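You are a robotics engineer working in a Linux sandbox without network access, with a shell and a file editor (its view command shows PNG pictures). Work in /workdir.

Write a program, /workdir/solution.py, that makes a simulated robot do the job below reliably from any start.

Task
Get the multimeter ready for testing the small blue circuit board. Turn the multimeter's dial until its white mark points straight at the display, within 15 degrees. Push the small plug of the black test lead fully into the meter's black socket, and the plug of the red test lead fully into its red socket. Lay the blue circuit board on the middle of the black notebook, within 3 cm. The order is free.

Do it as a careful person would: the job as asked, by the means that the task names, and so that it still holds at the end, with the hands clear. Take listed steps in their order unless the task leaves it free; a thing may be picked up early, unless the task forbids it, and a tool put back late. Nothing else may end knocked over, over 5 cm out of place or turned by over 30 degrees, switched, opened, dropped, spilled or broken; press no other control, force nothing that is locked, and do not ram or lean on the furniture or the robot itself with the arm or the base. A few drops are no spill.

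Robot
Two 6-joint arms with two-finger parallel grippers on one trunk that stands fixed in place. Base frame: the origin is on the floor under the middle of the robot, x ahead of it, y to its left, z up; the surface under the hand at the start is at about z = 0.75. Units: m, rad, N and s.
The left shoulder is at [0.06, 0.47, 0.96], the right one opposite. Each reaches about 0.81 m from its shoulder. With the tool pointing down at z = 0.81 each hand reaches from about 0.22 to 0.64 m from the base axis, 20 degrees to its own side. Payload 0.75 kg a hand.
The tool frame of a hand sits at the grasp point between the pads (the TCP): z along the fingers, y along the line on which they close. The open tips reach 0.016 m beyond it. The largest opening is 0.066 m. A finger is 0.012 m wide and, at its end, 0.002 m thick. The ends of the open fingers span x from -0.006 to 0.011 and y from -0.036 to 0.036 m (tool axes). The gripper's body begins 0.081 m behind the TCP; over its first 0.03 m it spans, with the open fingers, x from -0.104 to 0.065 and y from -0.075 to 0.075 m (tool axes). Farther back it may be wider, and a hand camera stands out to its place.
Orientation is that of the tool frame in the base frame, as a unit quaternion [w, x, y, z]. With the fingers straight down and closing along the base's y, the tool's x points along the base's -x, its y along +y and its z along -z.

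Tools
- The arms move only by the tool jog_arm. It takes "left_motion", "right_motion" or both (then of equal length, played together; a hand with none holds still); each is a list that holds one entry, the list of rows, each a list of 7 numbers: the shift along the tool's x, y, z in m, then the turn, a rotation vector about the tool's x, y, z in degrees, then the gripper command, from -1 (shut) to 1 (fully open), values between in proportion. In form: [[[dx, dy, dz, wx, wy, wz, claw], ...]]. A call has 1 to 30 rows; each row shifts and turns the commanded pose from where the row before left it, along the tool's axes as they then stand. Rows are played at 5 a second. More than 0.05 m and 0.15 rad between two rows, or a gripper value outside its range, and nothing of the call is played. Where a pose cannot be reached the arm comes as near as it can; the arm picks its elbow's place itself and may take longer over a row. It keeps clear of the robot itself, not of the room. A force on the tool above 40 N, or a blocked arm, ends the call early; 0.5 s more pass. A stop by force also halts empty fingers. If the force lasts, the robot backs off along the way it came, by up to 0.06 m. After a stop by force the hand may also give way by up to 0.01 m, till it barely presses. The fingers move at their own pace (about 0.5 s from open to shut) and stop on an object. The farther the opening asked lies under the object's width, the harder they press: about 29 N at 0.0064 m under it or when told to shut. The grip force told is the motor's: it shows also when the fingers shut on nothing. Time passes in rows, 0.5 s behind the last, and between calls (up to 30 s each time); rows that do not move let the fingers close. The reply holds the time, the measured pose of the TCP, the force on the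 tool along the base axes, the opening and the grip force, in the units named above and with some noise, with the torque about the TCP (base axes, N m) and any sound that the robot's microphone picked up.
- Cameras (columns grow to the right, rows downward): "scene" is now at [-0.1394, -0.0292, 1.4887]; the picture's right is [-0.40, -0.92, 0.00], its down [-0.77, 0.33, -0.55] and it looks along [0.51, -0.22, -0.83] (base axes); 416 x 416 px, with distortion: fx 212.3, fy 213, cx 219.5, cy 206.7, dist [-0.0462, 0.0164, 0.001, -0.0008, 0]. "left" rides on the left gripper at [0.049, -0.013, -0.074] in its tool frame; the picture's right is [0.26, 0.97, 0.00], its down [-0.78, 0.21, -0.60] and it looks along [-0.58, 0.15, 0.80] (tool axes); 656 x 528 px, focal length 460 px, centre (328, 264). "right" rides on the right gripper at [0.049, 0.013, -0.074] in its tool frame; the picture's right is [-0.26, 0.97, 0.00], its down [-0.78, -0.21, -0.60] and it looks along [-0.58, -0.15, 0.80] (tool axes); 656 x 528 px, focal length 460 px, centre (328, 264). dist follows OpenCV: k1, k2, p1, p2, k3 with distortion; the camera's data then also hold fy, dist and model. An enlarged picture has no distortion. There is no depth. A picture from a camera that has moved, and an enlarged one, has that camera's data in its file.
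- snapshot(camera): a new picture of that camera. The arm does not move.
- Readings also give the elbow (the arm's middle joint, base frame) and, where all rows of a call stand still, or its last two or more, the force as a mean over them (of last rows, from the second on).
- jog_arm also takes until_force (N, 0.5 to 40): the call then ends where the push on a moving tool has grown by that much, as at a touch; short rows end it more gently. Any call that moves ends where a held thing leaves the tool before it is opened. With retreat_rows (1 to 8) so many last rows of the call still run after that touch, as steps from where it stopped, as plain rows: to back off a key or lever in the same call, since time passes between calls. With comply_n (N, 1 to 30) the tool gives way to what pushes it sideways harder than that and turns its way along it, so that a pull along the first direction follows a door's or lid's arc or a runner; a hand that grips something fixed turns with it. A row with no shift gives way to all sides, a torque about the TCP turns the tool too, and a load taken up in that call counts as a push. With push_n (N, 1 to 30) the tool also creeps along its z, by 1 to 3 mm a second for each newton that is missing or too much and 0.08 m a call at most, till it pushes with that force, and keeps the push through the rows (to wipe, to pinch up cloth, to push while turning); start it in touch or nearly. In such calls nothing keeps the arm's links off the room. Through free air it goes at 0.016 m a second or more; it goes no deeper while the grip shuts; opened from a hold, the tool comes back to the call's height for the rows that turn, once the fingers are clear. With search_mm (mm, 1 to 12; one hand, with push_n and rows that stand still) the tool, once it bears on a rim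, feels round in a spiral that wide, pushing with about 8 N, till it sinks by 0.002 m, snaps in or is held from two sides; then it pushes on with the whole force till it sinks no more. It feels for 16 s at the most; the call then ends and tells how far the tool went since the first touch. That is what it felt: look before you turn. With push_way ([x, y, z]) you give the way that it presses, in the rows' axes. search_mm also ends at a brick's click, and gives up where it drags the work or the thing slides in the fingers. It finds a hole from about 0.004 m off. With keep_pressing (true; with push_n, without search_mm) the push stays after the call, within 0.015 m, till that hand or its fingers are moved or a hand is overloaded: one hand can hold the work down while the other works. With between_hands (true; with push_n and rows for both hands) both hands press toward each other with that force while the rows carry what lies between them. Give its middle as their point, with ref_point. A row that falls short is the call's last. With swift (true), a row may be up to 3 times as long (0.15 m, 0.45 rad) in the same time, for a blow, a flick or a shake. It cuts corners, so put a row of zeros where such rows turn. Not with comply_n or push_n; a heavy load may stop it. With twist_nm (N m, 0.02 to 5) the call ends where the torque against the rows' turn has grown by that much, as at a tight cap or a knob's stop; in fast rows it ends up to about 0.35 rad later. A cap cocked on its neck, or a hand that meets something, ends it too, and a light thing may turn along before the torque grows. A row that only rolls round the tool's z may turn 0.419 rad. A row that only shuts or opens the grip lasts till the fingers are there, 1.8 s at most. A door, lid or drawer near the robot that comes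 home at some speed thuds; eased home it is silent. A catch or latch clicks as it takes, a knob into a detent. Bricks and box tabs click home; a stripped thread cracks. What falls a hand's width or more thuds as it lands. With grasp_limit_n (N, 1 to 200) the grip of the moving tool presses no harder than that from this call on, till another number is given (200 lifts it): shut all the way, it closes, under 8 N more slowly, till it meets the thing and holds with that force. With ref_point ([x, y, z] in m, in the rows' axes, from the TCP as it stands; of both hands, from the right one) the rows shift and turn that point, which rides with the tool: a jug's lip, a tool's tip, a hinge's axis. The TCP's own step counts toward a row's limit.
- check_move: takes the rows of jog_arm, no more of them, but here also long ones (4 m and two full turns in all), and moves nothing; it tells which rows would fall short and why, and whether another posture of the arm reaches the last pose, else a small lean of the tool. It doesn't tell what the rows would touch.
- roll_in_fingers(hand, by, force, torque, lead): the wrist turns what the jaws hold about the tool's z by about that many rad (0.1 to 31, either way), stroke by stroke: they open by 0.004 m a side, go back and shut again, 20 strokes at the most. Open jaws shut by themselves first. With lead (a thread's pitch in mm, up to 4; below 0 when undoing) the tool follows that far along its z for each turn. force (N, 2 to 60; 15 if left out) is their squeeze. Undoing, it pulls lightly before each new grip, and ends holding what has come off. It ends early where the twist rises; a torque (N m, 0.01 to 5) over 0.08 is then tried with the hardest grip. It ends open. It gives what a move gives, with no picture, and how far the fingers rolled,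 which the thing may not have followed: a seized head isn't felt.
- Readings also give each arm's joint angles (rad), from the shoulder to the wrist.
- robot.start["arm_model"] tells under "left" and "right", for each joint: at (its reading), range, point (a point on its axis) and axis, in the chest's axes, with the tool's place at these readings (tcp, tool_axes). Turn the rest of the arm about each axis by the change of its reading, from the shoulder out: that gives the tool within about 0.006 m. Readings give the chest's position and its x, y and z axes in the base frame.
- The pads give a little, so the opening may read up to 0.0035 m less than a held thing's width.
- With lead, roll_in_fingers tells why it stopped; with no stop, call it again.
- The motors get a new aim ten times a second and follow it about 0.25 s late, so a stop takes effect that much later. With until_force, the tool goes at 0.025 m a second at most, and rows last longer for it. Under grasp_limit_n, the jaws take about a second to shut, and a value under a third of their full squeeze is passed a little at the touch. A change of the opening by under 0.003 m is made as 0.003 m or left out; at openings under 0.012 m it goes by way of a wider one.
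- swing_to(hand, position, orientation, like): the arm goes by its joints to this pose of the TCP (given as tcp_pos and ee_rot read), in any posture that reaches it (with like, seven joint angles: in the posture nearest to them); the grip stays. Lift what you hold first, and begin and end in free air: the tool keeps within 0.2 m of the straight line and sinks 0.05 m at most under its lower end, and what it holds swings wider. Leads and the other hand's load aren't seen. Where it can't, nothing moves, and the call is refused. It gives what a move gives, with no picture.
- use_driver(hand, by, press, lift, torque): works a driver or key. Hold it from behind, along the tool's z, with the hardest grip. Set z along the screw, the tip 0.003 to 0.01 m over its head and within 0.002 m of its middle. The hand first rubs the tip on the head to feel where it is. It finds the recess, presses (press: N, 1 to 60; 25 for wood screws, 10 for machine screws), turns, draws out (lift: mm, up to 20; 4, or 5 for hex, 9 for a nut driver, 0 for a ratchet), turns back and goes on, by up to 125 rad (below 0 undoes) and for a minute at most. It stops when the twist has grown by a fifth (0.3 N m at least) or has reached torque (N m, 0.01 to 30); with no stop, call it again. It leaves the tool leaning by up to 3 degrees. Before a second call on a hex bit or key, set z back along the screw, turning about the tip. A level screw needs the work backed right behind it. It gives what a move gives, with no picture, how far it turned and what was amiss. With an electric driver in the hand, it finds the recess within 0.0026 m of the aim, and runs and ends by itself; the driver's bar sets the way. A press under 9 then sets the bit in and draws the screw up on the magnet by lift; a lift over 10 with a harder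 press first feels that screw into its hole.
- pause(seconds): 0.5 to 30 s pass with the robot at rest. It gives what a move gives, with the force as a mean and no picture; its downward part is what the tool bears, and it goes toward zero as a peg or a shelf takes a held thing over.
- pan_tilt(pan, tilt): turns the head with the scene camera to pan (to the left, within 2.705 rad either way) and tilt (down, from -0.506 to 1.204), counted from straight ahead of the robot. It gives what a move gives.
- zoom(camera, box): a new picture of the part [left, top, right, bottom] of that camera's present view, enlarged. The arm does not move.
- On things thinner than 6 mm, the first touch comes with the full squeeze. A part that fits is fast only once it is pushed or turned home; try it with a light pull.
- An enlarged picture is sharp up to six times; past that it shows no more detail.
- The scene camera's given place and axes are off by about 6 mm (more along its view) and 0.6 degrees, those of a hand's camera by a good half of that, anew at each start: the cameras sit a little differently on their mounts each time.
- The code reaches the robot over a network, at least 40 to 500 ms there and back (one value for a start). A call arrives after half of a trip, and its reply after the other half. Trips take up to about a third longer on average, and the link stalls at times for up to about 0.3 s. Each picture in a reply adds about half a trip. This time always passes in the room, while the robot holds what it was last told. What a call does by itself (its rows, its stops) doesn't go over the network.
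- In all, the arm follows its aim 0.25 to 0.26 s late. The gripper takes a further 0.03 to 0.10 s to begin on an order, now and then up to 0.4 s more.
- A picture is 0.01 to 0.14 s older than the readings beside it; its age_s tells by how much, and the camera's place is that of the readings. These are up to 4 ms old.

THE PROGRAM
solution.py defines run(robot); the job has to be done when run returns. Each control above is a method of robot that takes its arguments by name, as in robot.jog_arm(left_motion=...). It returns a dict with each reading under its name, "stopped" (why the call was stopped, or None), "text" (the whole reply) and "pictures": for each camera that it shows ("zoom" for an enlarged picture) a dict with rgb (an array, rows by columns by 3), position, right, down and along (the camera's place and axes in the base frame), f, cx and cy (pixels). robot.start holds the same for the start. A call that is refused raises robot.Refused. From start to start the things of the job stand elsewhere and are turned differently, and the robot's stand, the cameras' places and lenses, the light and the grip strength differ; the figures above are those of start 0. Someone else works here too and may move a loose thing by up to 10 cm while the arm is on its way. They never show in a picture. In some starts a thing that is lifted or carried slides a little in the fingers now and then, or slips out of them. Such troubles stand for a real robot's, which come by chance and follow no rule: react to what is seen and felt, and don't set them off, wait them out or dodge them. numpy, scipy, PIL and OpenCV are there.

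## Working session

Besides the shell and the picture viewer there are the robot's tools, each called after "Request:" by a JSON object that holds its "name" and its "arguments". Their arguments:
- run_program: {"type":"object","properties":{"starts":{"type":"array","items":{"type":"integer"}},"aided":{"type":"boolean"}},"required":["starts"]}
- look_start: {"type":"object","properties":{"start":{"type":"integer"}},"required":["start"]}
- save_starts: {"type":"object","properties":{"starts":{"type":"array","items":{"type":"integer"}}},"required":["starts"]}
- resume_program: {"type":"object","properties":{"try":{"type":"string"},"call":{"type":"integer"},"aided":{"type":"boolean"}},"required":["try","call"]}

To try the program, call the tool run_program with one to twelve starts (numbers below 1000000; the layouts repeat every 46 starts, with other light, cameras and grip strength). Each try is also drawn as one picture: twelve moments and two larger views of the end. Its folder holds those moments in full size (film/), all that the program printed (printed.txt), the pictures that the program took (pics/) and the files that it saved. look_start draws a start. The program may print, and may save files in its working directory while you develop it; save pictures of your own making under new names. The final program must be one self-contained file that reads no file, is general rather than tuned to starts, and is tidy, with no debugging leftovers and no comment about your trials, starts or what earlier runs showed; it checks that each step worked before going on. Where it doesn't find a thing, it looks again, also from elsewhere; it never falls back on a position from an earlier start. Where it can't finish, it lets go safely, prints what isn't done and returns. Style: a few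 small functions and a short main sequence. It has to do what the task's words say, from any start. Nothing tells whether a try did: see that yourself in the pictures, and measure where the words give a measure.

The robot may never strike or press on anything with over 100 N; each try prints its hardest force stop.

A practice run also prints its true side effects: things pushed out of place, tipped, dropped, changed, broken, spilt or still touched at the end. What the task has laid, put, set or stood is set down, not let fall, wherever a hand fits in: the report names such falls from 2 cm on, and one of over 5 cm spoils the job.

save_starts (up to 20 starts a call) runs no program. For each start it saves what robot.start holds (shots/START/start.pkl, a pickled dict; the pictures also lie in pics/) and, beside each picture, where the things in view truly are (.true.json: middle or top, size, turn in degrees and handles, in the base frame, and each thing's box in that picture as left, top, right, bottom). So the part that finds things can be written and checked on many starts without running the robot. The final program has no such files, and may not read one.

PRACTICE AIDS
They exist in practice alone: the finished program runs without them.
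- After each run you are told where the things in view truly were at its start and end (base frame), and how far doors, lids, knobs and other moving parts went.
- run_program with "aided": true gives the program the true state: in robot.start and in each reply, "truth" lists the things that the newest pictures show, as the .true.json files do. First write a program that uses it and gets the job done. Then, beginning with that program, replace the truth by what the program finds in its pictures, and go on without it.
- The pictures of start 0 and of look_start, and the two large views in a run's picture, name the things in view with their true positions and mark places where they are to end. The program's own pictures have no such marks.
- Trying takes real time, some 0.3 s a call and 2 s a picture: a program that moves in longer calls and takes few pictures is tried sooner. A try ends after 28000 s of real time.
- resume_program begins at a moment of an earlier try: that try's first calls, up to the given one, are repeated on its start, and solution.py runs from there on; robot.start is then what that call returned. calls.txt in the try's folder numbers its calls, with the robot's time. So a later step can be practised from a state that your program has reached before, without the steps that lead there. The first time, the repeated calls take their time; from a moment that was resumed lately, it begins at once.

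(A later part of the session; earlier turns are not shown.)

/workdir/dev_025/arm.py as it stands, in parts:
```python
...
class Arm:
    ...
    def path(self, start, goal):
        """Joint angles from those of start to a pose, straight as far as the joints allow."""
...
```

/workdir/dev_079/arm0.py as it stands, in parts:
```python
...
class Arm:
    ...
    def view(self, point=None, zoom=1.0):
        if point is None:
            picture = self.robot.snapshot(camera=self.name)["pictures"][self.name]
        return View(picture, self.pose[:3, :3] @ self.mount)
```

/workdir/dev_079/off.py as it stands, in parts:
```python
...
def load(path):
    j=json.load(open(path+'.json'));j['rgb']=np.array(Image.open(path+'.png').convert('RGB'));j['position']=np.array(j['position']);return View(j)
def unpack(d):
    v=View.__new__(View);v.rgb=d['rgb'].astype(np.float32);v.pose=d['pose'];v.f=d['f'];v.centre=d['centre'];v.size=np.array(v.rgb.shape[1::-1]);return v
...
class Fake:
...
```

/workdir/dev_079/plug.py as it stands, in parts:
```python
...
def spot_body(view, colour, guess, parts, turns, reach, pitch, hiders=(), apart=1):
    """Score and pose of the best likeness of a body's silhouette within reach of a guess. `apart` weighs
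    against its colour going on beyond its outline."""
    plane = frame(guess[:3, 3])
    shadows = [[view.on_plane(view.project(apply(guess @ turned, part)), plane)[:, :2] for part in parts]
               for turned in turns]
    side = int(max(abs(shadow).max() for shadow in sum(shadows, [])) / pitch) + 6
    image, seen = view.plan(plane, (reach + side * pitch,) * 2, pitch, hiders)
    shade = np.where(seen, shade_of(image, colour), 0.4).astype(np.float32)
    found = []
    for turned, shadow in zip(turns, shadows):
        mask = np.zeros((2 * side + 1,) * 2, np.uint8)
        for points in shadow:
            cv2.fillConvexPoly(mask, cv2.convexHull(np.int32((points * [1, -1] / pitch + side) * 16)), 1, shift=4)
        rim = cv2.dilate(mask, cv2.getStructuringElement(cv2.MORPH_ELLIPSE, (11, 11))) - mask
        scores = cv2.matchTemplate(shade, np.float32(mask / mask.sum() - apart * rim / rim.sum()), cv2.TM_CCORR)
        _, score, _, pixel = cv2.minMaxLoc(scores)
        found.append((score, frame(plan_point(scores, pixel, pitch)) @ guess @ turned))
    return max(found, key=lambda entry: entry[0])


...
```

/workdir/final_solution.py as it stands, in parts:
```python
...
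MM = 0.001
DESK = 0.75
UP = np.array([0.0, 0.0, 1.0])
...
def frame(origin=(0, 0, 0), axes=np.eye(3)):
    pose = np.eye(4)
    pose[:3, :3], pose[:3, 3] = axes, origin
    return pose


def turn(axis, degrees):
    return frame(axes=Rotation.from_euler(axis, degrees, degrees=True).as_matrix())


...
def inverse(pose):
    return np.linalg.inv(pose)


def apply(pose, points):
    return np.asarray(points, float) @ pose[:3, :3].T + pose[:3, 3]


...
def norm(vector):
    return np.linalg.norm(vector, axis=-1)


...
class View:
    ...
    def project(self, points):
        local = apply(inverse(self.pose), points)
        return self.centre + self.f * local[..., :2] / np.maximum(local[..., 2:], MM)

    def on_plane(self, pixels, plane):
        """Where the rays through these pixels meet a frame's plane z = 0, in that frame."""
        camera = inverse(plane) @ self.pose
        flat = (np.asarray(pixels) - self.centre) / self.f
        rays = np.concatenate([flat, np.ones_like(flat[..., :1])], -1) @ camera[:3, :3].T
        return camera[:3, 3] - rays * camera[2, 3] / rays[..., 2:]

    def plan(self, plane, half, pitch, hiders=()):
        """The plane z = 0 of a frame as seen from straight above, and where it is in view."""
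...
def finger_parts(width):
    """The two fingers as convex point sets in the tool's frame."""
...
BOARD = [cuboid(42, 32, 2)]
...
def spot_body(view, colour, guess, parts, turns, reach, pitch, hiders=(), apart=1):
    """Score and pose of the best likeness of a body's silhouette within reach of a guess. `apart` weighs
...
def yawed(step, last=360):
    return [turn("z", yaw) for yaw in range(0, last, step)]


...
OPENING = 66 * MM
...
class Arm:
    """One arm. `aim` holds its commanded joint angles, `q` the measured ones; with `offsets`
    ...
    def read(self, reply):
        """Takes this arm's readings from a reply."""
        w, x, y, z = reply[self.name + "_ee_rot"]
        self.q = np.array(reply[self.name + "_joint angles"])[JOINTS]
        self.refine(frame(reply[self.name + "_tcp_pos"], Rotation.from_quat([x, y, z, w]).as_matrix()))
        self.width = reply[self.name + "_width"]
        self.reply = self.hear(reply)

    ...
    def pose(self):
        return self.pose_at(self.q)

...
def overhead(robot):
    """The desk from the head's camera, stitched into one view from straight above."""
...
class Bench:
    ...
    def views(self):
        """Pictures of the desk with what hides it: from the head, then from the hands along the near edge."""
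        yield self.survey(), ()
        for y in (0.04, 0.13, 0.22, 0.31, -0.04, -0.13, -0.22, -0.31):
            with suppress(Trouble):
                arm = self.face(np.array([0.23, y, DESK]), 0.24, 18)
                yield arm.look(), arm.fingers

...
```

```bash
cd /workdir && cat > /tmp/ev4.py <<'EOF'
exec(''.join(open(f'/workdir/dev/{n}.py').read() for n in ('geo','dbg','meter','shape','plug','held','arm','bench','dial','board','off')))
import os
def mosaic(d,k):
    whole=load(f'{d}/{k:03d}_scene')
    class R:
        n=k
        def pan_tilt(s,**k): pass
        def pic(s,p):
            j=json.load(open(p+'.json'));j['rgb']=np.array(Image.open(p+'.png').convert('RGB'));return j
        def snapshot(s,**kw): return {'pictures':{'scene':s.pic(f'{d}/{k:03d}_scene')}}
        def zoom(s,**kw):
            s.n+=1;return {'pictures':{'zoom':s.pic(f'{d}/{s.n:03d}_zoom')}}
    return overhead(R())
def two(view,hiders=(),apart=2,reach=0.45):
    s,b=spot_body(view,'blue',frame([0.42,0,DESK]),BOARD,yawed(10,180),reach,1.5*MM,hiders,apart)
    p=np.int32(view.project(b[:3,3]));old=view.rgb.copy()
    r=int(0.035*view.f/norm(b[:3,3]-view.pose[:3,3]))
    cv2.circle(view.rgb,p,r,(200,180,130),-1)
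    s2,b2=spot_body(view,'blue',frame([0.42,0,DESK]),BOARD,yawed(10,180),reach,1.5*MM,hiders,apart)
    view.rgb=old
    return round(s,2),np.round(b[:2,3],2),round(s2,2),np.round(b2[:2,3],2)
if __name__=='__main__':
    for run in sorted(glob.glob('runs/07[4-7]_*')+glob.glob('runs/081_*')):
        ks=[int(os.path.basename(p)[:3]) for p in sorted(glob.glob(run+'/pics/*_scene.png'))][1:]
        for k in ([ks[0],ks[-1]] if '081_start44' not in run else ks[:4]):
            print(run[5:],k,*two(mosaic(run+'/pics',k)),flush=True)
EOF
time python3 /tmp/ev4.py > /tmp/ev4.txt; awk '{print}' /tmp/ev4.txt | sed 's/[][]/ /g' | sort -k3 -n | head -12; echo; sed 's/[][]/ /g' /tmp/ev4.txt | sort -k6 -n | tail -14; grep 081_start44 /tmp/ev4.txt
```

```text
081_start44 62 0.53   0.38 -0.36  0.25  0.84 0.17 
081_start44 67 0.53   0.38 -0.36  0.25  0.84 0.17 
081_start36 5 0.57  0.45 0.02  0.13   0.66 -0.33 
076_start159 222 0.59   0.6  -0.01  0.13  0.7  0.14 
076_start150 229 0.61   0.66 -0.13  0.23  0.84 0.16 
075_start147 5 0.62   0.42 -0.08  0.3  0.81 0.23 
075_start143 268 0.63   0.66 -0.11  0.25  0.82 0.18 
076_start152 5 0.63   0.24 -0.1   0.14  0.78 0.22 
074_start122 5 0.64   0.38 -0.1   0.18  0.79 0.17 
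074_start122 561 0.64   0.38 -0.1   0.19  0.79 0.17 
075_start122 5 0.64   0.38 -0.1   0.19  0.79 0.17 
075_start139 237 0.66   0.61 -0.05  0.25  0.85 0.23 

075_start146 261 0.73  0.58 0.01  0.28  0.84 0.27 
081_start35 261 0.68   0.61 -0.1   0.28  0.82 0.23 
076_start157 267 0.71   0.6  -0.12  0.29  0.79 0.23 
076_start157 5 0.66   0.35 -0.11  0.29  0.79 0.23 
074_start117 251 0.72   0.58 -0.01  0.3  0.83 0.27 
074_start117 5 0.76   0.41 -0.05  0.3  0.84 0.27 
075_start147 247 0.76   0.61 -0.1   0.3  0.81 0.23 
075_start147 5 0.62   0.42 -0.08  0.3  0.81 0.23 
074_start114 263 0.69   0.64 -0.06  0.31  0.86 0.23 
074_start114 5 0.75   0.35 -0.1   0.31  0.86 0.23 
076_start160 246 0.67   0.63 -0.07  0.31  0.87 0.22 
076_start160 5 0.73   0.35 -0.11  0.31  0.87 0.22 
081_start37 255 0.69   0.65 -0.08  0.33  0.87 0.22 
081_start37 5 0.73   0.46 -0.1   0.33  0.87 0.22 
081_start44 5 0.78 [ 0.4 -0.3] 0.25 [0.84 0.17]
081_start44 50 0.77 [ 0.4 -0.3] 0.25 [0.84 0.17]
081_start44 62 0.53 [ 0.38 -0.36] 0.25 [0.84 0.17]
081_start44 67 0.53 [ 0.38 -0.36] 0.25 [0.84 0.17]
real	1m7.193s
user	1m2.556s
sys	0m6.054s
```

```bash
cd /workdir && cat > /tmp/ed5.py <<'EOF'
import sys; sys.path.insert(0,'/workdir'); from ed import *
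p='/workdir/dev/plug.py'
sub(p,'''    image, seen = view.plan(plane, (reach + side * pitch,) * 2, pitch, hiders)
''','''    image, seen = view.plan(plane, reach + np.full(2, side * pitch), pitch, hiders)
''')
EOF
python3 /tmp/ed5.py; cat > /tmp/ev5.py <<'EOF'
exec(open('/tmp/ev4.py').read().split("if __name__")[0])
F=Fake(1);arms={n:Arm(F,n) for n in('left','right')}
def fing(v,n): 
    t=v.pose@inverse(arms[n].lens.pose);return [apply(t,p) for p in finger_parts(OPENING)]
d='runs/081_start44/pics/'
for p in sorted(glob.glob(d+'*_left.png')+glob.glob(d+'*_right.png')):
    k=int(os.path.basename(p)[:3]);n=os.path.basename(p)[4:-4]
    if 70<k<300:
        v=load(p[:-4]);s,b=spot_body(v,'blue',frame([0.42,0,DESK]),BOARD,yawed(10,180),(0.3,0.48),1.5*MM,fing(v,n),2)
        print(k,n,round(s,2),np.round(b[:2,3],2),end=' | ')
print()
for k in (56,106,108,153,155):
    v=load(d+f'{k:03d}_right')
    g=frame(v.on_plane(v.centre-[0,60],frame([0,0,DESK]))+DESK*UP)
    for a in (1,1.5,2):
        s,b=spot_body(v,'blue',g,BOARD,yawed(4,180),0.06,0.7*MM,fing(v,'right'),a);print(k,a,round(s,2),np.round(b[:2,3],3))
R=[]
for run in sorted(glob.glob('runs/07[3-8]_*')):
    for D in views(run):
        if D['tag']=='board':
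            v=unpack(D)
            def dark(n):
                m=np.zeros(v.rgb.shape[:2],np.uint8)
                for part in fing(v,n): cv2.fillConvexPoly(m,cv2.convexHull(np.int32(v.project(part))),1)
                return v.rgb[m>0].mean()
            n=min(('left','right'),key=dark)
            R.append((*[round(spot_body(v,'blue',D['P'],BOARD,[turn('z',y) for y in (-4,0,4)],0.004,0.7*MM,fing(v,n),a)[0],2) for a in (1,1.5,2)],run[5:],D['n_']))
for r in sorted(R,key=lambda r:r[2])[:24]: print(*r)
print(len(R),np.median([r[:3] for r in R],0))
EOF
time python3 /tmp/ev5.py
```

```text
74 left 0.07 [0.37 0.01] | 78 left 0.08 [ 0.42 -0.17] | 81 left 0.07 [ 0.58 -0.43] | 83 left 0.07 [0.44 0.04] | 86 left 0.26 [ 0.19 -0.05] | 88 left 0.07 [0.34 0.13] | 90 left 0.06 [0.34 0.24] | 93 left 0.07 [0.34 0.35] | 96 right 0.16 [0.17 0.07] | 99 right 0.07 [ 0.34 -0.11] | 101 right 0.06 [ 0.34 -0.21] | 103 right 0.39 [ 0.55 -0.24] | 106 right 0.12 [ 0.53 -0.29] | 108 right 0.04 [ 0.54 -0.22] | 138 left 0.08 [0.32 0.15] | 141 left 0.24 [ 0.19 -0.03] | 143 left 0.25 [0.19 0.05] | 145 left 0.26 [0.2  0.13] | 149 right 0.13 [ 0.59 -0.3 ] | 151 right 0.16 [0.16 0.04] | 153 right 0.16 [ 0.16 -0.03] | 155 right 0.16 [ 0.16 -0.1 ] | 169 left 0.61 [ 0.38 -0.35] | 171 left 0.26 [0.19 0.01] | 173 left 0.25 [0.19 0.09] | 176 left 0.24 [0.2  0.16] | 179 right 0.06 [0.35 0.  ] | 181 right 0.15 [ 0.17 -0.  ] | 183 right 0.11 [ 0.17 -0.08] | 186 right 0.06 [ 0.32 -0.23] | 199 left 0.07 [0.35 0.04] | 201 left 0.08 [0.3  0.23] | 203 left 0.08 [0.28 0.33] | 206 left 0.07 [0.25 0.43] | 209 right 0.07 [ 0.34 -0.01] | 211 right 0.34 [ 0.61 -0.27] | 214 right 0.12 [ 0.39 -0.34] | 216 right 0.71 [ 0.38 -0.34] | 229 left 0.15 [ 0.38 -0.35] | 231 left 0.07 [0.34 0.13] | 233 left 0.06 [0.33 0.23] | 235 left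 0.06 [0.33 0.35] | 239 right 0.07 [ 0.35 -0.01] | 241 right 0.06 [ 0.34 -0.11] | 243 right 0.06 [ 0.33 -0.22] | 245 right 0.11 [ 0.54 -0.34] | 258 left 0.26 [ 0.19 -0.06] | 261 right 0.18 [0.17 0.07] | 275 left 0.08 [0.31 0.14] | 277 left 0.24 [ 0.19 -0.03] | 280 right 0.07 [ 0.3  -0.03] | 
56 1 0.77 [ 0.397 -0.293]
56 1.5 0.77 [ 0.397 -0.293]
56 2 0.77 [ 0.397 -0.293]
106 1 0.45 [ 0.528 -0.286]
106 1.5 0.31 [ 0.528 -0.285]
106 2 0.17 [ 0.528 -0.285]
108 1 0.44 [ 0.535 -0.289]
108 1.5 0.28 [ 0.535 -0.288]
108 2 0.12 [ 0.534 -0.288]
153 1 0.07 [ 0.189 -0.241]
153 1.5 0.06 [ 0.189 -0.241]
153 2 0.04 [ 0.189 -0.241]
155 1 0.09 [ 0.188 -0.325]
155 1.5 0.07 [ 0.189 -0.325]
155 2 0.06 [ 0.189 -0.325]
0.34 0.04 -0.26 074_start122 78
0.34 0.04 -0.26 074_start122 97
0.35 0.04 -0.25 074_start122 33
0.28 0.01 -0.24 074_start122 94
0.34 0.04 -0.24 074_start122 133
0.35 0.06 -0.23 074_start122 14
0.23 0.01 -0.2 074_start122 130
0.25 0.04 -0.18 074_start122 30
0.32 0.12 -0.07 074_start122 18
0.35 0.13 -0.07 074_start122 22
0.36 0.15 -0.07 074_start122 41
0.35 0.14 -0.07 074_start122 105
0.36 0.15 -0.07 074_start122 122
0.35 0.14 -0.07 074_start122 141
0.35 0.15 -0.06 074_start122 26
0.3 0.12 -0.06 074_start122 82
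0.32 0.13 -0.06 074_start122 101
0.33 0.13 -0.06 074_start122 114
0.34 0.14 -0.05 074_start122 37
0.37 0.16 -0.05 074_start122 86
0.4 0.17 -0.05 074_start122 93
0.33 0.13 -0.05 074_start122 118
0.33 0.14 -0.05 074_start122 137
0.37 0.16 -0.04 074_start122 90
182 [0.77 0.77 0.76]
real	0m18.612s
user	0m17.535s
sys	0m1.090s
```

```bash
cd /workdir && ls && cat dev/board.py && cat /tmp/ev5.py
```

```text
__pycache__
a1.py
a10.py
a11.py
a12.py
a13.py
a14.py
a15.py
a16.py
a17.py
a18.py
a19.py
a2.py
a20.py
a21.py
a22.py
a23.py
a24.py
a25.py
a3.py
a30.py
a31.py
a32.py
a33.py
a34.py
a35.py
a36.py
a37.py
a38.py
a39.py
a4.py
a40.py
a41.py
a42.py
a43.py
a44.py
a45.py
a46.py
a47.py
a48.py
a5.py
a50.py
a51.py
a52.py
a53.py
a6.py
a60.py
a61.py
a62.py
a63.py
a64.py
a65.py
a66.py
a7.py
a70.py
a71.py
a72.py
a73.py
a8.py
a80.py
a81.py
a82.py
a83.py
a9.py
boards.pkl
boardset.pkl
dev
dev_025
dev_026
dev_029
dev_031
dev_036
dev_041
dev_043
dev_044
dev_050
dev_053
dev_059
dev_060
dev_065
dev_070
dev_073
dev_076
dev_079
dr.py
ds.py
ed.py
final.py
final_solution.py
jl.py
mk.sh
mont.py
pics
plugres.pkl
plugres0.pkl
ps.py
res63_0.pkl
res63_1.pkl
runs
shots
solution.py
st.pkl
start0
state.py
summ.py
t1.py
t2.py
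tm.py
tr.py
vl.py
vw.py
vw2.py
vw3.py


LEAD_OPENING = 16 * MM


def find_notebook(bench):
    """The notebook's pose in the last view of the desk."""
    score, notebook = spot_body(bench.desk, "dark", frame([0.55, 0, DESK]), NOTEBOOK, yawed(4, 180), 0.28, 3 * MM)
    trace("notebook", round(score, 2), show(notebook))
    if score < 0.6:
        raise Trouble("the notebook was not found")
    return notebook


def find_board(bench):
    """The blue board, on the desk or on the notebook, and the middle of the notebook's cover."""
    for view, hiders in bench.views():
        score, board = spot_body(view, "blue", frame([0.42, 0, DESK]), BOARD, yawed(10, 180), 0.3, 1.5 * MM, hiders, 2)
        trace("board", round(score, 2), show(board))
        if score > 0.34 - 0.02 * bench.tries:
            notebook = find_notebook(bench)
            if gap(board[:3, 3], [(notebook, NOTEBOOK[0].max(0))]) < 0:
                board[:3, 3] = view.on_plane(view.project(board[:3, 3]), frame(COVER * UP)) + COVER * UP
            return board, np.r_[notebook[:2, 3], COVER]
    raise Trouble("the blue board was not found")


def see_board(arm, guess, reach):
    """The board's pose within reach of a guess, and the hand's picture that shows it."""
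    view = arm.look()
    score, board = spot_body(view, "blue", guess, BOARD, yawed(4, 180), reach, 0.7 * MM, arm.fingers)
    trace("see board", round(score, 2), show(board))
    keep("board", view, P=board, parts="BOARD")
    if score < 0.33:
        raise Trouble("the blue board is not where it was seen")
    return board, view


def beyond_board(spots):
    """How far points in the board's frame lie outside its edge."""
    return np.max(abs(spots[..., :2]) - BOARD[0].max(0)[:2], -1)


def leads_round(view, board, hiders):
    """The pieces of lead on the board and near it, the inmost first, as points in the board's frame."""
    image, seen = view.plan(raised(board, 2 * MM), (0.05, 0.045), 0.5 * MM, hiders)
    spots = plan_point(image, np.dstack(np.indices(seen.shape)[::-1]), 0.5 * MM)
    red, green, blue = np.moveaxis(np.log(image + 10) - np.median(np.log(image[seen] + 10), 0), -1, 0)
    black = (green < np.clip(4 * (blue - red) - 0.8, -0.9, -0.25)) & (shade_of(image, "blue") < 0.3)
    mask = np.uint8(seen & (black | (shade_of(image, "red") > 0.5)))
    pieces = cv2.connectedComponents(cv2.erode(mask, np.ones((3, 3))))[1]
    labels = np.unique(pieces[(pieces > 0) & (beyond_board(spots) > 5 * MM)])
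    return sorted((spots[pieces == label][::3] for label in labels), key=lambda lead: beyond_board(lead).min())


def course(points):
    """A frame amid some points of a lead, with x along them."""
    along = np.linalg.svd(points - points.mean(0), full_matrices=False)[2][0]
    return level(points.mean(0), np.degrees(np.arctan2(along[1], along[0])))


def pinch(place, yaw, tilt):
    """The tool's pose with the lowest corner of the fingertips at the height of a place."""
    return frame(place + 5 * MM * np.sin(np.radians(abs(tilt))) * UP) @ downward(yaw, tilt) @ frame(-TIP)


def board_grips(bench, arm, board, leads):
    """Costs, poses and openings for taking the board by two edges, and their room from the leads."""
    for quarter, skew, tilt, along in product(range(4), (0, 18, -18, 33, -33), (15, 0, 28, 38), (0, -0.011, 0.011)):
        side, width = turn("z", 90 * quarter) @ frame([along, 0, 0]) @ turn("z", skew), (0.032, 0.042)[quarter % 2]
        pose, slant = board @ pinch(side[:3, 3], heading(side), tilt), np.radians(abs(skew))
        opening = width / np.cos(slant) + 0.01 * np.tan(slant) + 0.012
        if opening > OPENING or (skew and along) or gap(apply(pose, finger_edges(opening)), bench.blocks[1:]) < 2 * MM:
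            continue
        if arm.reaches(pose, bench.blocks) and arm.reaches(raised(pose, 0.03), bench.blocks):
            room = min((gap(lead, [(side, np.array([0, opening / 2, 0]))]) for lead in leads), default=1)
            outward = abs(wrap(heading(board @ side) - arm.bearing(board[:3, 3])))
            cost = 3 * max(1 - room / 0.012, 0) + abs(tilt - 15) / 50 + outward / 400 + 15 * abs(along) + slant
            yield cost + arm.strain(pose), pose, opening, room


def lead_grips(bench, arm, board, lead):
    """Costs and poses for pinching a lead just beside the board."""
    for spot, flip, tilt in product(lead[abs(beyond_board(lead) - 0.016) < 5 * MM][::4], (0, 180), (10, 25)):
        near = lead[norm(lead - spot) < 7 * MM]
        piece = course(near)
        pose = board @ pinch(piece[:3, 3], heading(piece) + flip, tilt)
        fingers = apply(pose, finger_edges(LEAD_OPENING))
        room = min(gap(fingers, bench.blocks[1:]), gap(fingers, [(board, BOARD[0].max(0) + 6 * MM * UP)]))
        thin = np.all(np.ptp(apply(inverse(piece), near)[:, :2], axis=0) * [-1, 1] < [-8 * MM, 5 * MM])
        if thin and room > 3 * MM and arm.reaches(pose, bench.blocks) and arm.reaches(raised(pose, 0.03), bench.blocks):
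            yield beyond_board(spot) / 0.02 + max(1 - room / 0.008, 0) + tilt / 100 + arm.strain(pose), pose


def lead_places(bench, arm, board, lead, pose):
    """Costs and poses for laying the pinched lead down where it runs well past the board."""
    chord = course(lead[beyond_board(lead) < beyond_board(lead).min() + 0.02])
    sockets = apply(bench.meter, SOCKETS["black"])
    for place in bench.free_places(0.012):
        shift = (place - apply(pose, TIP)) * [1, 1, 0]
        aside = apply(inverse(frame(shift) @ board @ chord) @ board, BOARD[0])[:, 1]
        way = np.linspace(0, shift, 5)[:, None] + apply(pose, finger_edges(LEAD_OPENING))
        if max(aside.min(), -aside.max()) > 0.025 and norm(shift) < 0.1 and gap(way, bench.blocks[1:]) > 3 * MM:
            if arm.reaches(frame(shift) @ pose, bench.blocks):
                pull = norm(place - sockets) - norm(place - shift - sockets)
                yield norm(shift) + 2 * max(pull, 0) * bool(bench.seated), frame(shift) @ pose


def board_places(bench, arm, target, held):
    """Costs and poses for laying the held board down at a target, or a little short of it."""
    for tilt, aside, short in product(range(12, 41, 4), (0, -25, 25), (0, 8 * MM)):
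        place = apply(level(target, arm.bearing(target)), [-short, 0, 0])
        pose = pinch(place, arm.bearing(target) + aside, tilt)
        pose = frame((place - apply(pose, held[:3, 3])) * [1, 1, 0]) @ pose
        if arm.reaches(pose, bench.blocks):
            yield tilt / 60 + arm.strain(pose) + 12 * short, pose


def shut_at(arm, pose, opening):
    """Sets the fingertips down at a pose and shuts them."""
    arm.grip(opening)
    arm.settle(raised(pose, 0.01), 1.5 * MM)
    arm.settle(raised(pose, -2 * MM), 2.5 * MM)
    arm.grip(0)


def shift_lead(bench, arm, board, lead):
    """Lifts a lead off the board and lays it aside. Tells whether there was a way to."""
    for _, pose in sorted(lead_grips(bench, arm, board, lead), key=lambda grip: grip[0]):
        for _, place in sorted(lead_places(bench, arm, board, lead, pose), key=lambda option: option[0]):
            trace("PLAN shift", arm.name, show(pose), show(place))
            arm.travel(raised(pose, 0.03), bench.blocks)
            shut_at(arm, pose, LEAD_OPENING)
            tell(arm, "lead shut"); keep("laid", arm.look())  # dbg
            for goal in (raised(pose, 0.016), raised(place, 0.016), raised(place, 4 * MM)):
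                arm.glide(goal)
            keep("laid", arm.look())
            arm.release(LEAD_OPENING)
            return True
    return False


def slide_clear(bench, arm, board, leads, target):
    """Draws the gripped board away from a lead that it could scoop up on its way to the target."""
    spots = np.vstack([np.zeros((0, 3)), *leads])
    ahead = spots[(beyond_board(spots) < 8 * MM) & (spots @ apply(inverse(board), target) > 0)]
    if len(ahead):
        way = board[:3, :3] @ ahead.mean(0)
        clear = frame(2 * MM * UP - 0.02 * way / norm(way)) @ arm.pose
        trace("PLAN slide", np.round(way * 1e3), arm.reaches(clear, bench.blocks))
        if arm.reaches(clear, bench.blocks):
            arm.glide(clear)
            keep("laid", arm.look())


def carry_board(bench, arm, board, leads, pose, opening, target):
    """Grips the board at a pose and sets it down at the target."""
    place, = cheapest(board_places(bench, arm, target, inverse(pose) @ board), "the notebook is out of reach")
    trace("PLAN board", arm.name, round(opening, 3), round(arm.slack(place), 3), show(pose), show(place))
    arm.travel(raised(pose, 0.03), bench.blocks)
    shut_at(arm, frame(see_board(arm, board, 0.008)[0][:3, 3] - board[:3, 3]) @ pose, opening)
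    tell(arm, "board shut")
    arm.expect(25 * MM, 55 * MM, "the blue board")
    slide_clear(bench, arm, board, leads, target)
    arm.rise(0.02)
    keep("laid", arm.look())
    arm.travel(arm.pose_at(arm.lifted(arm.solve(place), place[2, 3] + 0.022)), bench.blocks, 0.6)
    arm.settle(raised(place, -2 * MM), 3 * MM)
    tell(arm, "board laid")
    keep("laid", arm.look())
    arm.release(opening)


def lay_board(bench, may_wait=False):
    """True where the blue board is seen on the notebook's middle; else lays it there, or first
    takes a lead off it. A board that may wait is left alone while a lead is in the way."""
    guess, middle = find_board(bench)
    if norm((middle - guess[:3, 3])[:2]) < 0.02:
        return True
    arm = min(bench.arms, key=lambda arm: max(norm([middle, guess[:3, 3]] - arm.shoulder)))
    board, view = see_board(bench.face(guess[:3, 3], 0.17, arms=[arm]), guess, 0.025)
    leads = leads_round(view, board, arm.fingers)
    pose, opening, room = cheapest(board_grips(bench, arm, board, leads), "the blue board is out of reach")
    tangled = leads and (room < 5 * MM or beyond_board(leads[0]).min() < -4 * MM)
    trace("PLAN leads", len(leads), round(room, 3), bool(tangled), leads and round(beyond_board(leads[0]).min(), 4))
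    if tangled and may_wait:
        return True
    if not (tangled and bench.tries < 4 and shift_lead(bench, arm, board, leads[0])):
        carry_board(bench, arm, board, leads, pose, opening, middle + (board - guess)[:3, 3])
    return False
exec(open('/tmp/ev4.py').read().split("if __name__")[0])
F=Fake(1);arms={n:Arm(F,n) for n in('left','right')}
def fing(v,n): 
    t=v.pose@inverse(arms[n].lens.pose);return [apply(t,p) for p in finger_parts(OPENING)]
d='runs/081_start44/pics/'
for p in sorted(glob.glob(d+'*_left.png')+glob.glob(d+'*_right.png')):
    k=int(os.path.basename(p)[:3]);n=os.path.basename(p)[4:-4]
    if 70<k<300:
        v=load(p[:-4]);s,b=spot_body(v,'blue',frame([0.42,0,DESK]),BOARD,yawed(10,180),(0.3,0.48),1.5*MM,fing(v,n),2)
        print(k,n,round(s,2),np.round(b[:2,3],2),end=' | ')
print()
for k in (56,106,108,153,155):
    v=load(d+f'{k:03d}_right')
    g=frame(v.on_plane(v.centre-[0,60],frame([0,0,DESK]))+DESK*UP)
    for a in (1,1.5,2):
        s,b=spot_body(v,'blue',g,BOARD,yawed(4,180),0.06,0.7*MM,fing(v,'right'),a);print(k,a,round(s,2),np.round(b[:2,3],3))
R=[]
for run in sorted(glob.glob('runs/07[3-8]_*')):
    for D in views(run):
        if D['tag']=='board':
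            v=unpack(D)
            def dark(n):
                m=np.zeros(v.rgb.shape[:2],np.uint8)
                for part in fing(v,n): cv2.fillConvexPoly(m,cv2.convexHull(np.int32(v.project(part))),1)
                return v.rgb[m>0].mean()
            n=min(('left','right'),key=dark)
            R.append((*[round(spot_body(v,'blue',D['P'],BOARD,[turn('z',y) for y in (-4,0,4)],0.004,0.7*MM,fing(v,n),a)[0],2) for a in (1,1.5,2)],run[5:],D['n_']))
for r in sorted(R,key=lambda r:r[2])[:24]: print(*r)
print(len(R),np.median([r[:3] for r in R],0))
```

```bash
cd /workdir && cat dev/bench.py && grep -n "def spot_body" -A45 dev/plug.py && cat /tmp/ev4.py
```

```text
def overhead(robot):
    """The desk from the head's camera, stitched into one view from straight above."""
    robot.pan_tilt(pan=0.0, tilt=0.98)
    whole = View(robot.snapshot(camera="scene")["pictures"]["scene"])
    plane, half = frame([0.5, 0, DESK]), (0.4, 0.6)
    mosaic = whole.plan(plane, half, MM)[0]
    for x, y, angle in [(0.58, -0.05, 0.27), (0.33, 0.14, 0.21), (0.33, -0.14, 0.21)]:
        middle = whole.project([x, y, DESK])
        corners = np.int32([*(middle - angle * whole.f), *(middle + angle * whole.f)]).tolist()
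        image, seen = View(robot.zoom(camera="scene", box=corners)["pictures"]["zoom"]).plan(plane, half, MM)
        mosaic[seen] = image[seen]
    x, y, z = apply(inverse(plane), whole.pose[:3, 3]) / MM
    return View(dict(rgb=mosaic, position=whole.pose[:3, 3], right=[1, 0, 0], down=[0, -1, 0], along=[0, 0, -1],
                     f=z, cx=half[0] / MM + x, cy=half[1] / MM - y))


def tall_things(view):
    """Blocks round the dark things on the desk that are too wide to be the notebook."""
    plane, pitch = frame([0.57, 0, DESK]), 5 * MM
    image, _ = view.plan(plane, (0.32, 0.58), pitch)
    disc = cv2.getStructuringElement(cv2.MORPH_ELLIPSE, (37, 37))
    dark = cv2.morphologyEx(np.uint8(shade_of(image, "black") > 0.5), cv2.MORPH_OPEN, disc)
    blocks = []
    for left, top, width, height, _ in cv2.connectedComponentsWithStats(dark)[2][1:]:
        middle = apply(plane, plan_point(image, (left + width / 2, top + height / 2), pitch))
        blocks.append((frame(middle), np.array([width * pitch / 2, height * pitch / 2, 0.4])))
    return blocks


class Bench:
    """The two arms and what is known of the desk: `seated` holds the places of the plugs that are in, in the
    meter's frame, `haunts` where each plug has been, and `tries` how often the present step has been tried."""

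    def __init__(self, robot):
        self.robot = robot
        self.arms = [Arm(robot, "left"), Arm(robot, "right")]
        self.pattern = Face()
        self.desk, self.meter, self.tall, self.seated, self.tries = None, None, [], {}, 0
        self.in_doubt, self.dial_set = True, False
        self.haunts = {colour: [] for colour in SOCKETS}

    @property
    def blocks(self):
        """What to keep clear of: desk, plate, meter, its dial, the plugs in it, and tall things."""
        blocks = [(frame([0, 0, DESK - 1]), np.array([2, 2, 1.01])),
                  (frame([PLATE_EDGE - 0.5, 0, DESK]), np.array([0.5, 0.7, PLATE_TOP - DESK]))]
        if self.meter is not None:
            blocks += [(self.meter @ frame([0, 4 * MM, -0.05]), np.array([0.034, 0.063, 0.05])),
                       (self.meter, np.array([0.004, 0.016, 0.012]))]
            blocks += [(self.meter @ place @ frame([7 * MM, 0, 0]), np.array([12, 5, 15]) * MM)
                       for place in self.seated.values()]
        return blocks + self.tall

    def other(self, arm):
        return self.arms[arm is self.arms[0]]

    def ground(self, point):
        """The point of the desk, or of the multimeter's face, under a point."""
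        on_meter = gap(np.r_[point[:2], DESK], self.blocks[2:3]) < 0
        return np.r_[point[:2], FACE_Z if on_meter else DESK]

    def park(self, arm):
        """Takes an arm up and aside, out of the other's way and of the head's view."""
        side = np.sign(arm.shoulder[1])
        home = frame([0.25, 0.32 * side, 1.0]) @ downward(-45 * side)
        if norm(arm.pose[:3, 3] - home[:3, 3]) > 0.03:
            arm.travel(home, self.blocks)

    def let_go(self):
        """Sets down what a hand holds where it was taken, and lifts the hands clear."""
        for arm in self.arms:
            with suppress(Trouble):
                laden = arm.claw == -1 and arm.width > 3 * MM and not arm.snapped
                if laden and norm(arm.pose[:3, 3] - arm.gripped_at[:3, 3]) > 8 * MM:
                    arm.travel(raised(arm.gripped_at, 0.015), self.blocks, 0.7)
                    arm.glide(arm.gripped_at)
            with suppress(Trouble):
                if arm.claw < 1:
                    arm.release(arm.width + 0.01)
            for _ in range(8 * (arm.slack(arm.pose) < 0.03)):
                with suppress(Trouble):
                    self.park(arm)
        self.in_doubt = True

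    def survey(self):
        """Takes both arms out of the way and looks at the desk from above."""
        for arm in self.arms:
            self.park(arm)
        self.desk = overhead(self.robot)
        self.tall = tall_things(self.desk)
        keep("survey", self.desk)
        return self.desk

    def views(self):
        """Pictures of the desk with what hides it: from the head, then from the hands along the near edge."""
        yield self.survey(), ()
        for y in (0.04, 0.13, 0.22, 0.31, -0.04, -0.13, -0.22, -0.31):
            with suppress(Trouble):
                arm = self.face(np.array([0.23, y, DESK]), 0.24, 18)
                yield arm.look(), arm.fingers

    def find_meter(self):
        """Looks for the multimeter anew, from one place after another."""
        for view, _ in self.views():
            score, meter = spot_meter(view, frame([0.4, 0, FACE_Z]), 0.22, range(0, 360, 5))
            trace("meter", round(score, 2), show(meter), [(np.round(b[:2, 3] - h[:2], 2), np.round(b[:2, 3] + h[:2], 2)) for b, h in self.tall])
            if score > 0.32:
                self.meter, self.in_doubt = meter, False
                return
        raise Trouble("the multimeter was not found")

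    def sight(self, view):
        """The meter's pose in a hand's view, or None."""
        pose, agree = self.pattern.track(view, self.meter)
        if agree < 15:
            likeness = spot_meter(view, self.meter, 0.04, range(-12, 13, 4), (-0.014, 0, 0.014))[1]
            pose, agree = max((pose, agree), self.pattern.track(view, likeness), key=lambda found: found[1])
        trace("sight", agree, show(pose))
        keep("sight", view, T=pose, n=agree)
        return pose if agree >= 11 else None

    def take(self, arm):
        """Clears the desk for one arm; at its first use, measures its errors on the multimeter."""
        self.park(self.other(arm))
        if arm.calibrated or self.in_doubt:
            return
        arm.grip(OPENING)
        arm.offsets, arm.mount = np.zeros(6), np.zeros(3)
        poses = arm.viewpoints(self.meter[:3, 3], self.blocks, 0.18)
        joints, unlike = np.array([arm.joints_for(pose) for pose in poses]), np.full(len(poses), np.inf)
        anchor, sights, views = level([*self.meter[:2, 3], FACE_Z], heading(self.meter)), [], []
        while len(sights) < 4:
            if len(views) >= min(len(poses), len(sights) + 3):
                raise Trouble("the multimeter is not where it was seen")
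            arm.travel(poses[np.argmax(unlike)], self.blocks)
            unlike = np.minimum(unlike, norm((joints - joints[np.argmax(unlike)]) * [1, 1, 1, 1, 1, 0.5]))
            views.append(arm.look())
            seen = self.sight(views[-1])
            if seen is not None:
                sights.append((arm.q, inverse(arm.pose) @ seen))
                self.meter = arm.fit_offsets(sights, anchor)[0]
        arm.fit_mount(views)
        self.meter, worst = arm.fit_offsets(sights, anchor)
        if worst > 10:
            raise Trouble("the sights of the multimeter do not agree")
        arm.calibrated = True

    def face(self, point, distance, slant=28, arms=None, choice=0):
        """Brings the nearer hand's camera over a point, on each try from elsewhere, and gives that arm."""
        for arm in arms or sorted(self.arms, key=lambda arm: norm(arm.shoulder - point)):
            if arm.viewpoints(point, self.blocks, distance, slant):
                self.take(arm)
                for pose in (arm.viewpoints(point, self.blocks, distance, slant)[:5] * 9)[self.tries + choice:]:
                    arm.travel(pose, self.blocks)
                    return arm
        raise Trouble("a place is out of both cameras' reach")

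    def see_meter(self, arm, point=None, zoom=1.0):
        """Measures the multimeter anew from where the hand is, and gives the picture."""
        view = arm.look(point, zoom)
        seen = self.sight(view)
        if seen is None:
            raise Trouble("the multimeter is not where it was seen")
        self.meter = seen
        return view

    def glimpse_meter(self, arm):
        """Corrects the multimeter's pose by what shows of it past the fingers, if enough does."""
        view = arm.look()
        pose, agree = self.pattern.track(view, self.meter, STEADY)
        trace("glimpse", agree, self.in_sight(arm, arm.pose), np.round(step_to(self.meter, pose) * [1e3, 1e3, 1e3, 57, 57, 57], 1))
        keep("sight", view, T=pose, n=agree, guess=self.meter)
        if agree >= 5:
            self.meter = pose

    def in_sight(self, arm, pose):
        """How many patches of the multimeter the hand's camera would see past shut fingers."""
        pixels = arm.lens.project(apply(inverse(pose) @ self.meter, self.pattern.points))
        aside, down = (pixels - arm.lens.project(TIP)).T
        return np.sum((down < 0.35 * abs(aside) - 25) & (pixels > 12).all(1) & (pixels[:, 0] < arm.lens.size[0] - 12))

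    def free_places(self, room):
        """Points of the desk before the robot with so much bare desk round them."""
        plane = frame([0.35, 0, DESK])
        image, seen = self.desk.plan(plane, (0.15, 0.3), 2 * MM)
        colour = np.log(image + 20) - np.median(np.log(image + 20), (0, 1))
        bare = seen & (colour.mean(-1) > -0.5) & (np.ptp(colour, axis=-1) < 0.25)
        rooms = cv2.distanceTransform(np.uint8(bare), cv2.DIST_L2, 3) * 2 * MM
        places = [apply(plane, plan_point(image, (column, row), 2 * MM))
                  for column, row in product(range(35, 126, 10), range(20, 281, 10)) if rooms[row, column] > room]
        return [place for place in places if gap(place, self.blocks[1:]) > 0.04]
31:def spot_body(view, colour, guess, parts, turns, reach, pitch, hiders=(), apart=1):
32-    """Score and pose of the best likeness of a body's silhouette within reach of a guess. `apart` weighs
33-    against its colour going on beyond its outline."""
34-    plane = frame(guess[:3, 3])
35-    shadows = [[view.on_plane(view.project(apply(guess @ turned, part)), plane)[:, :2] for part in parts]
36-               for turned in turns]
37-    side = int(max(abs(shadow).max() for shadow in sum(shadows, [])) / pitch) + 6
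38-    image, seen = view.plan(plane, reach + np.full(2, side * pitch), pitch, hiders)
39-    shade = np.where(seen, shade_of(image, colour), 0.4).astype(np.float32)
40-    found = []
41-    for turned, shadow in zip(turns, shadows):
42-        mask = np.zeros((2 * side + 1,) * 2, np.uint8)
43-        for points in shadow:
44-            cv2.fillConvexPoly(mask, cv2.convexHull(np.int32((points * [1, -1] / pitch + side) * 16)), 1, shift=4)
45-        rim = cv2.dilate(mask, cv2.getStructuringElement(cv2.MORPH_ELLIPSE, (11, 11))) - mask
46-        scores = cv2.matchTemplate(shade, np.float32(mask / mask.sum() - apart * rim / rim.sum()), cv2.TM_CCORR)
47-        _, score, _, pixel = cv2.minMaxLoc(scores)
48-        found.append((score, frame(plan_point(scores, pixel, pitch)) @ guess @ turned))
49-    return max(found, key=lambda entry: entry[0])
50-
51-
52-def yawed(step, last=360):
53-    return [turn("z", yaw) for yaw in range(0, last, step)]
54-
55-
56-def plug_likenesses(view, colour, hiders=()):
57-    """What looks like a plug in a wide view of the desk, as scores and poses."""
58-    plane = frame([0.34, 0, DESK + 8 * MM])
59-    image, seen = view.plan(plane, (0.2, 0.4), MM, hiders)
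60-    shade = shade_of(image, colour) * seen
61-    blobs = cv2.GaussianBlur(shade, (0, 0), 3.5) - cv2.GaussianBlur(shade, (0, 0), 14)
62-    rows, columns = np.nonzero((blobs == cv2.dilate(blobs, np.ones((15, 15)))) & (blobs > 0.25))
63-    places = apply(plane, plan_point(image, np.column_stack([columns, rows]), MM)) - 8 * MM * UP
64-    return [spot_body(view, colour, frame(place), PLUG, yawed(20), 12 * MM, 0.7 * MM, hiders) for place in places]
exec(''.join(open(f'/workdir/dev/{n}.py').read() for n in ('geo','dbg','meter','shape','plug','held','arm','bench','dial','board','off')))
import os
def mosaic(d,k):
    whole=load(f'{d}/{k:03d}_scene')
    class R:
        n=k
        def pan_tilt(s,**k): pass
        def pic(s,p):
            j=json.load(open(p+'.json'));j['rgb']=np.array(Image.open(p+'.png').convert('RGB'));return j
        def snapshot(s,**kw): return {'pictures':{'scene':s.pic(f'{d}/{k:03d}_scene')}}
        def zoom(s,**kw):
            s.n+=1;return {'pictures':{'zoom':s.pic(f'{d}/{s.n:03d}_zoom')}}
    return overhead(R())
def two(view,hiders=(),apart=2,reach=0.45):
    s,b=spot_body(view,'blue',frame([0.42,0,DESK]),BOARD,yawed(10,180),reach,1.5*MM,hiders,apart)
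    p=np.int32(view.project(b[:3,3]));old=view.rgb.copy()
    r=int(0.035*view.f/norm(b[:3,3]-view.pose[:3,3]))
    cv2.circle(view.rgb,p,r,(200,180,130),-1)
    s2,b2=spot_body(view,'blue',frame([0.42,0,DESK]),BOARD,yawed(10,180),reach,1.5*MM,hiders,apart)
    view.rgb=old
    return round(s,2),np.round(b[:2,3],2),round(s2,2),np.round(b2[:2,3],2)
if __name__=='__main__':
    for run in sorted(glob.glob('runs/07[4-7]_*')+glob.glob('runs/081_*')):
        ks=[int(os.path.basename(p)[:3]) for p in sorted(glob.glob(run+'/pics/*_scene.png'))][1:]
        for k in ([ks[0],ks[-1]] if '081_start44' not in run else ks[:4]):
            print(run[5:],k,*two(mosaic(run+'/pics',k)),flush=True)
```

```bash
cd /workdir && cat > /tmp/ev6.py <<'E'
src=open('/tmp/ev5.py').read()
exec(src.split("d='runs/081")[0])
exec("R=[]"+src.split("R=[]")[1].split("for r in sorted")[0])
R=[r for r in R if r[3]!='074_start122']
for r in sorted(R,key=lambda r:r[2])[:12]: print(*r)
print(len(R),np.median([r[:3] for r in R],0))
E
python3 /tmp/ev6.py; cat dev/main.py; grep -n "reach\b" dev/meter.py | head
```

```text
0.0 0.0 0.0 075_start144 11
0.0 0.0 0.0 077_start163 11
0.0 0.0 0.0 078_start108 15
0.52 0.44 0.37 073_start100 11
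0.57 0.5 0.43 077_start163 15
0.58 0.52 0.45 075_start146 11
0.59 0.53 0.46 077_start163 19
0.62 0.57 0.52 075_start140 11
0.65 0.59 0.54 075_start143 11
0.66 0.6 0.54 075_start144 21
0.67 0.61 0.55 076_start152 45
0.67 0.61 0.56 076_start149 15
139 [0.78 0.78 0.78]


def attempt(bench, step, *details):
    """The result of a step. After trouble of any kind there is none: the hands let go safely."""
    try:
        if bench.in_doubt:
            bench.find_meter()
        return step(bench, *details)
    except Exception as trouble:
        print(f"Trouble: {trouble}.")
        trace("TROUBLE", trouble, "" if isinstance(trouble, Trouble) else "BUG " + __import__("traceback").format_exc())
        bench.let_go()
        return None


def persist(bench, step, *details):
    """Repeats a step till it sees its work done, and tells whether it did."""
    for bench.tries in range(8):
        if attempt(bench, step, *details):
            return True
    return False


def run(robot):
    """Dial, board and plugs; then looks all four over again, as a later step may have undone an earlier one."""
    bench = Bench(robot)
    persist(bench, turn_dial)
    persist(bench, lay_board, True)
    colours = sorted(SOCKETS, key=lambda colour: attempt(bench, precedence, colour) or 1)
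    steps = {f"the {colour} plug": (plug_in, colour) for colour in colours}
    steps |= {"the blue board": (lay_board,), "the dial": (turn_dial,)}
    for _ in range(2):
        grips = [arm.gripped_at for arm in bench.arms]
        left = [name for name, step in steps.items() if not persist(bench, *step)]
        if all(arm.gripped_at is grip for arm, grip in zip(bench.arms, grips)):
            break
    for arm in bench.arms:
        with suppress(Trouble):
            bench.park(arm)
    print("Not done: " + ", ".join(left) + "." if left else "All done.")
    print('\n'.join(l[:60] for l in LOG if l.startswith(('PLAN r','PLAN bl','PUSH','STOP','LYING','BLIND','SWING')))[:600])  # dbg
83:    def matches(self, view, pose, reach):
85:        pad = round(reach / FACE_PITCH) + self.PATCH
102:        for reach in np.array([6, 3, 1.5, 1]) * MM:
103:            points, pixels = self.matches(view, pose, reach)
111:                return np.r_[(view.project(apply(moved, points)) - pixels).ravel() * scale / (reach / 6), prior]
119:def spot_meter(view, guess, reach, yaws, heights=(0,)):
120:    """Score and pose of the best likeness of the meter's face within reach of a guess."""
128:        image, seen = view.plan(plane, (reach + 0.075,) * 2, MM)
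```

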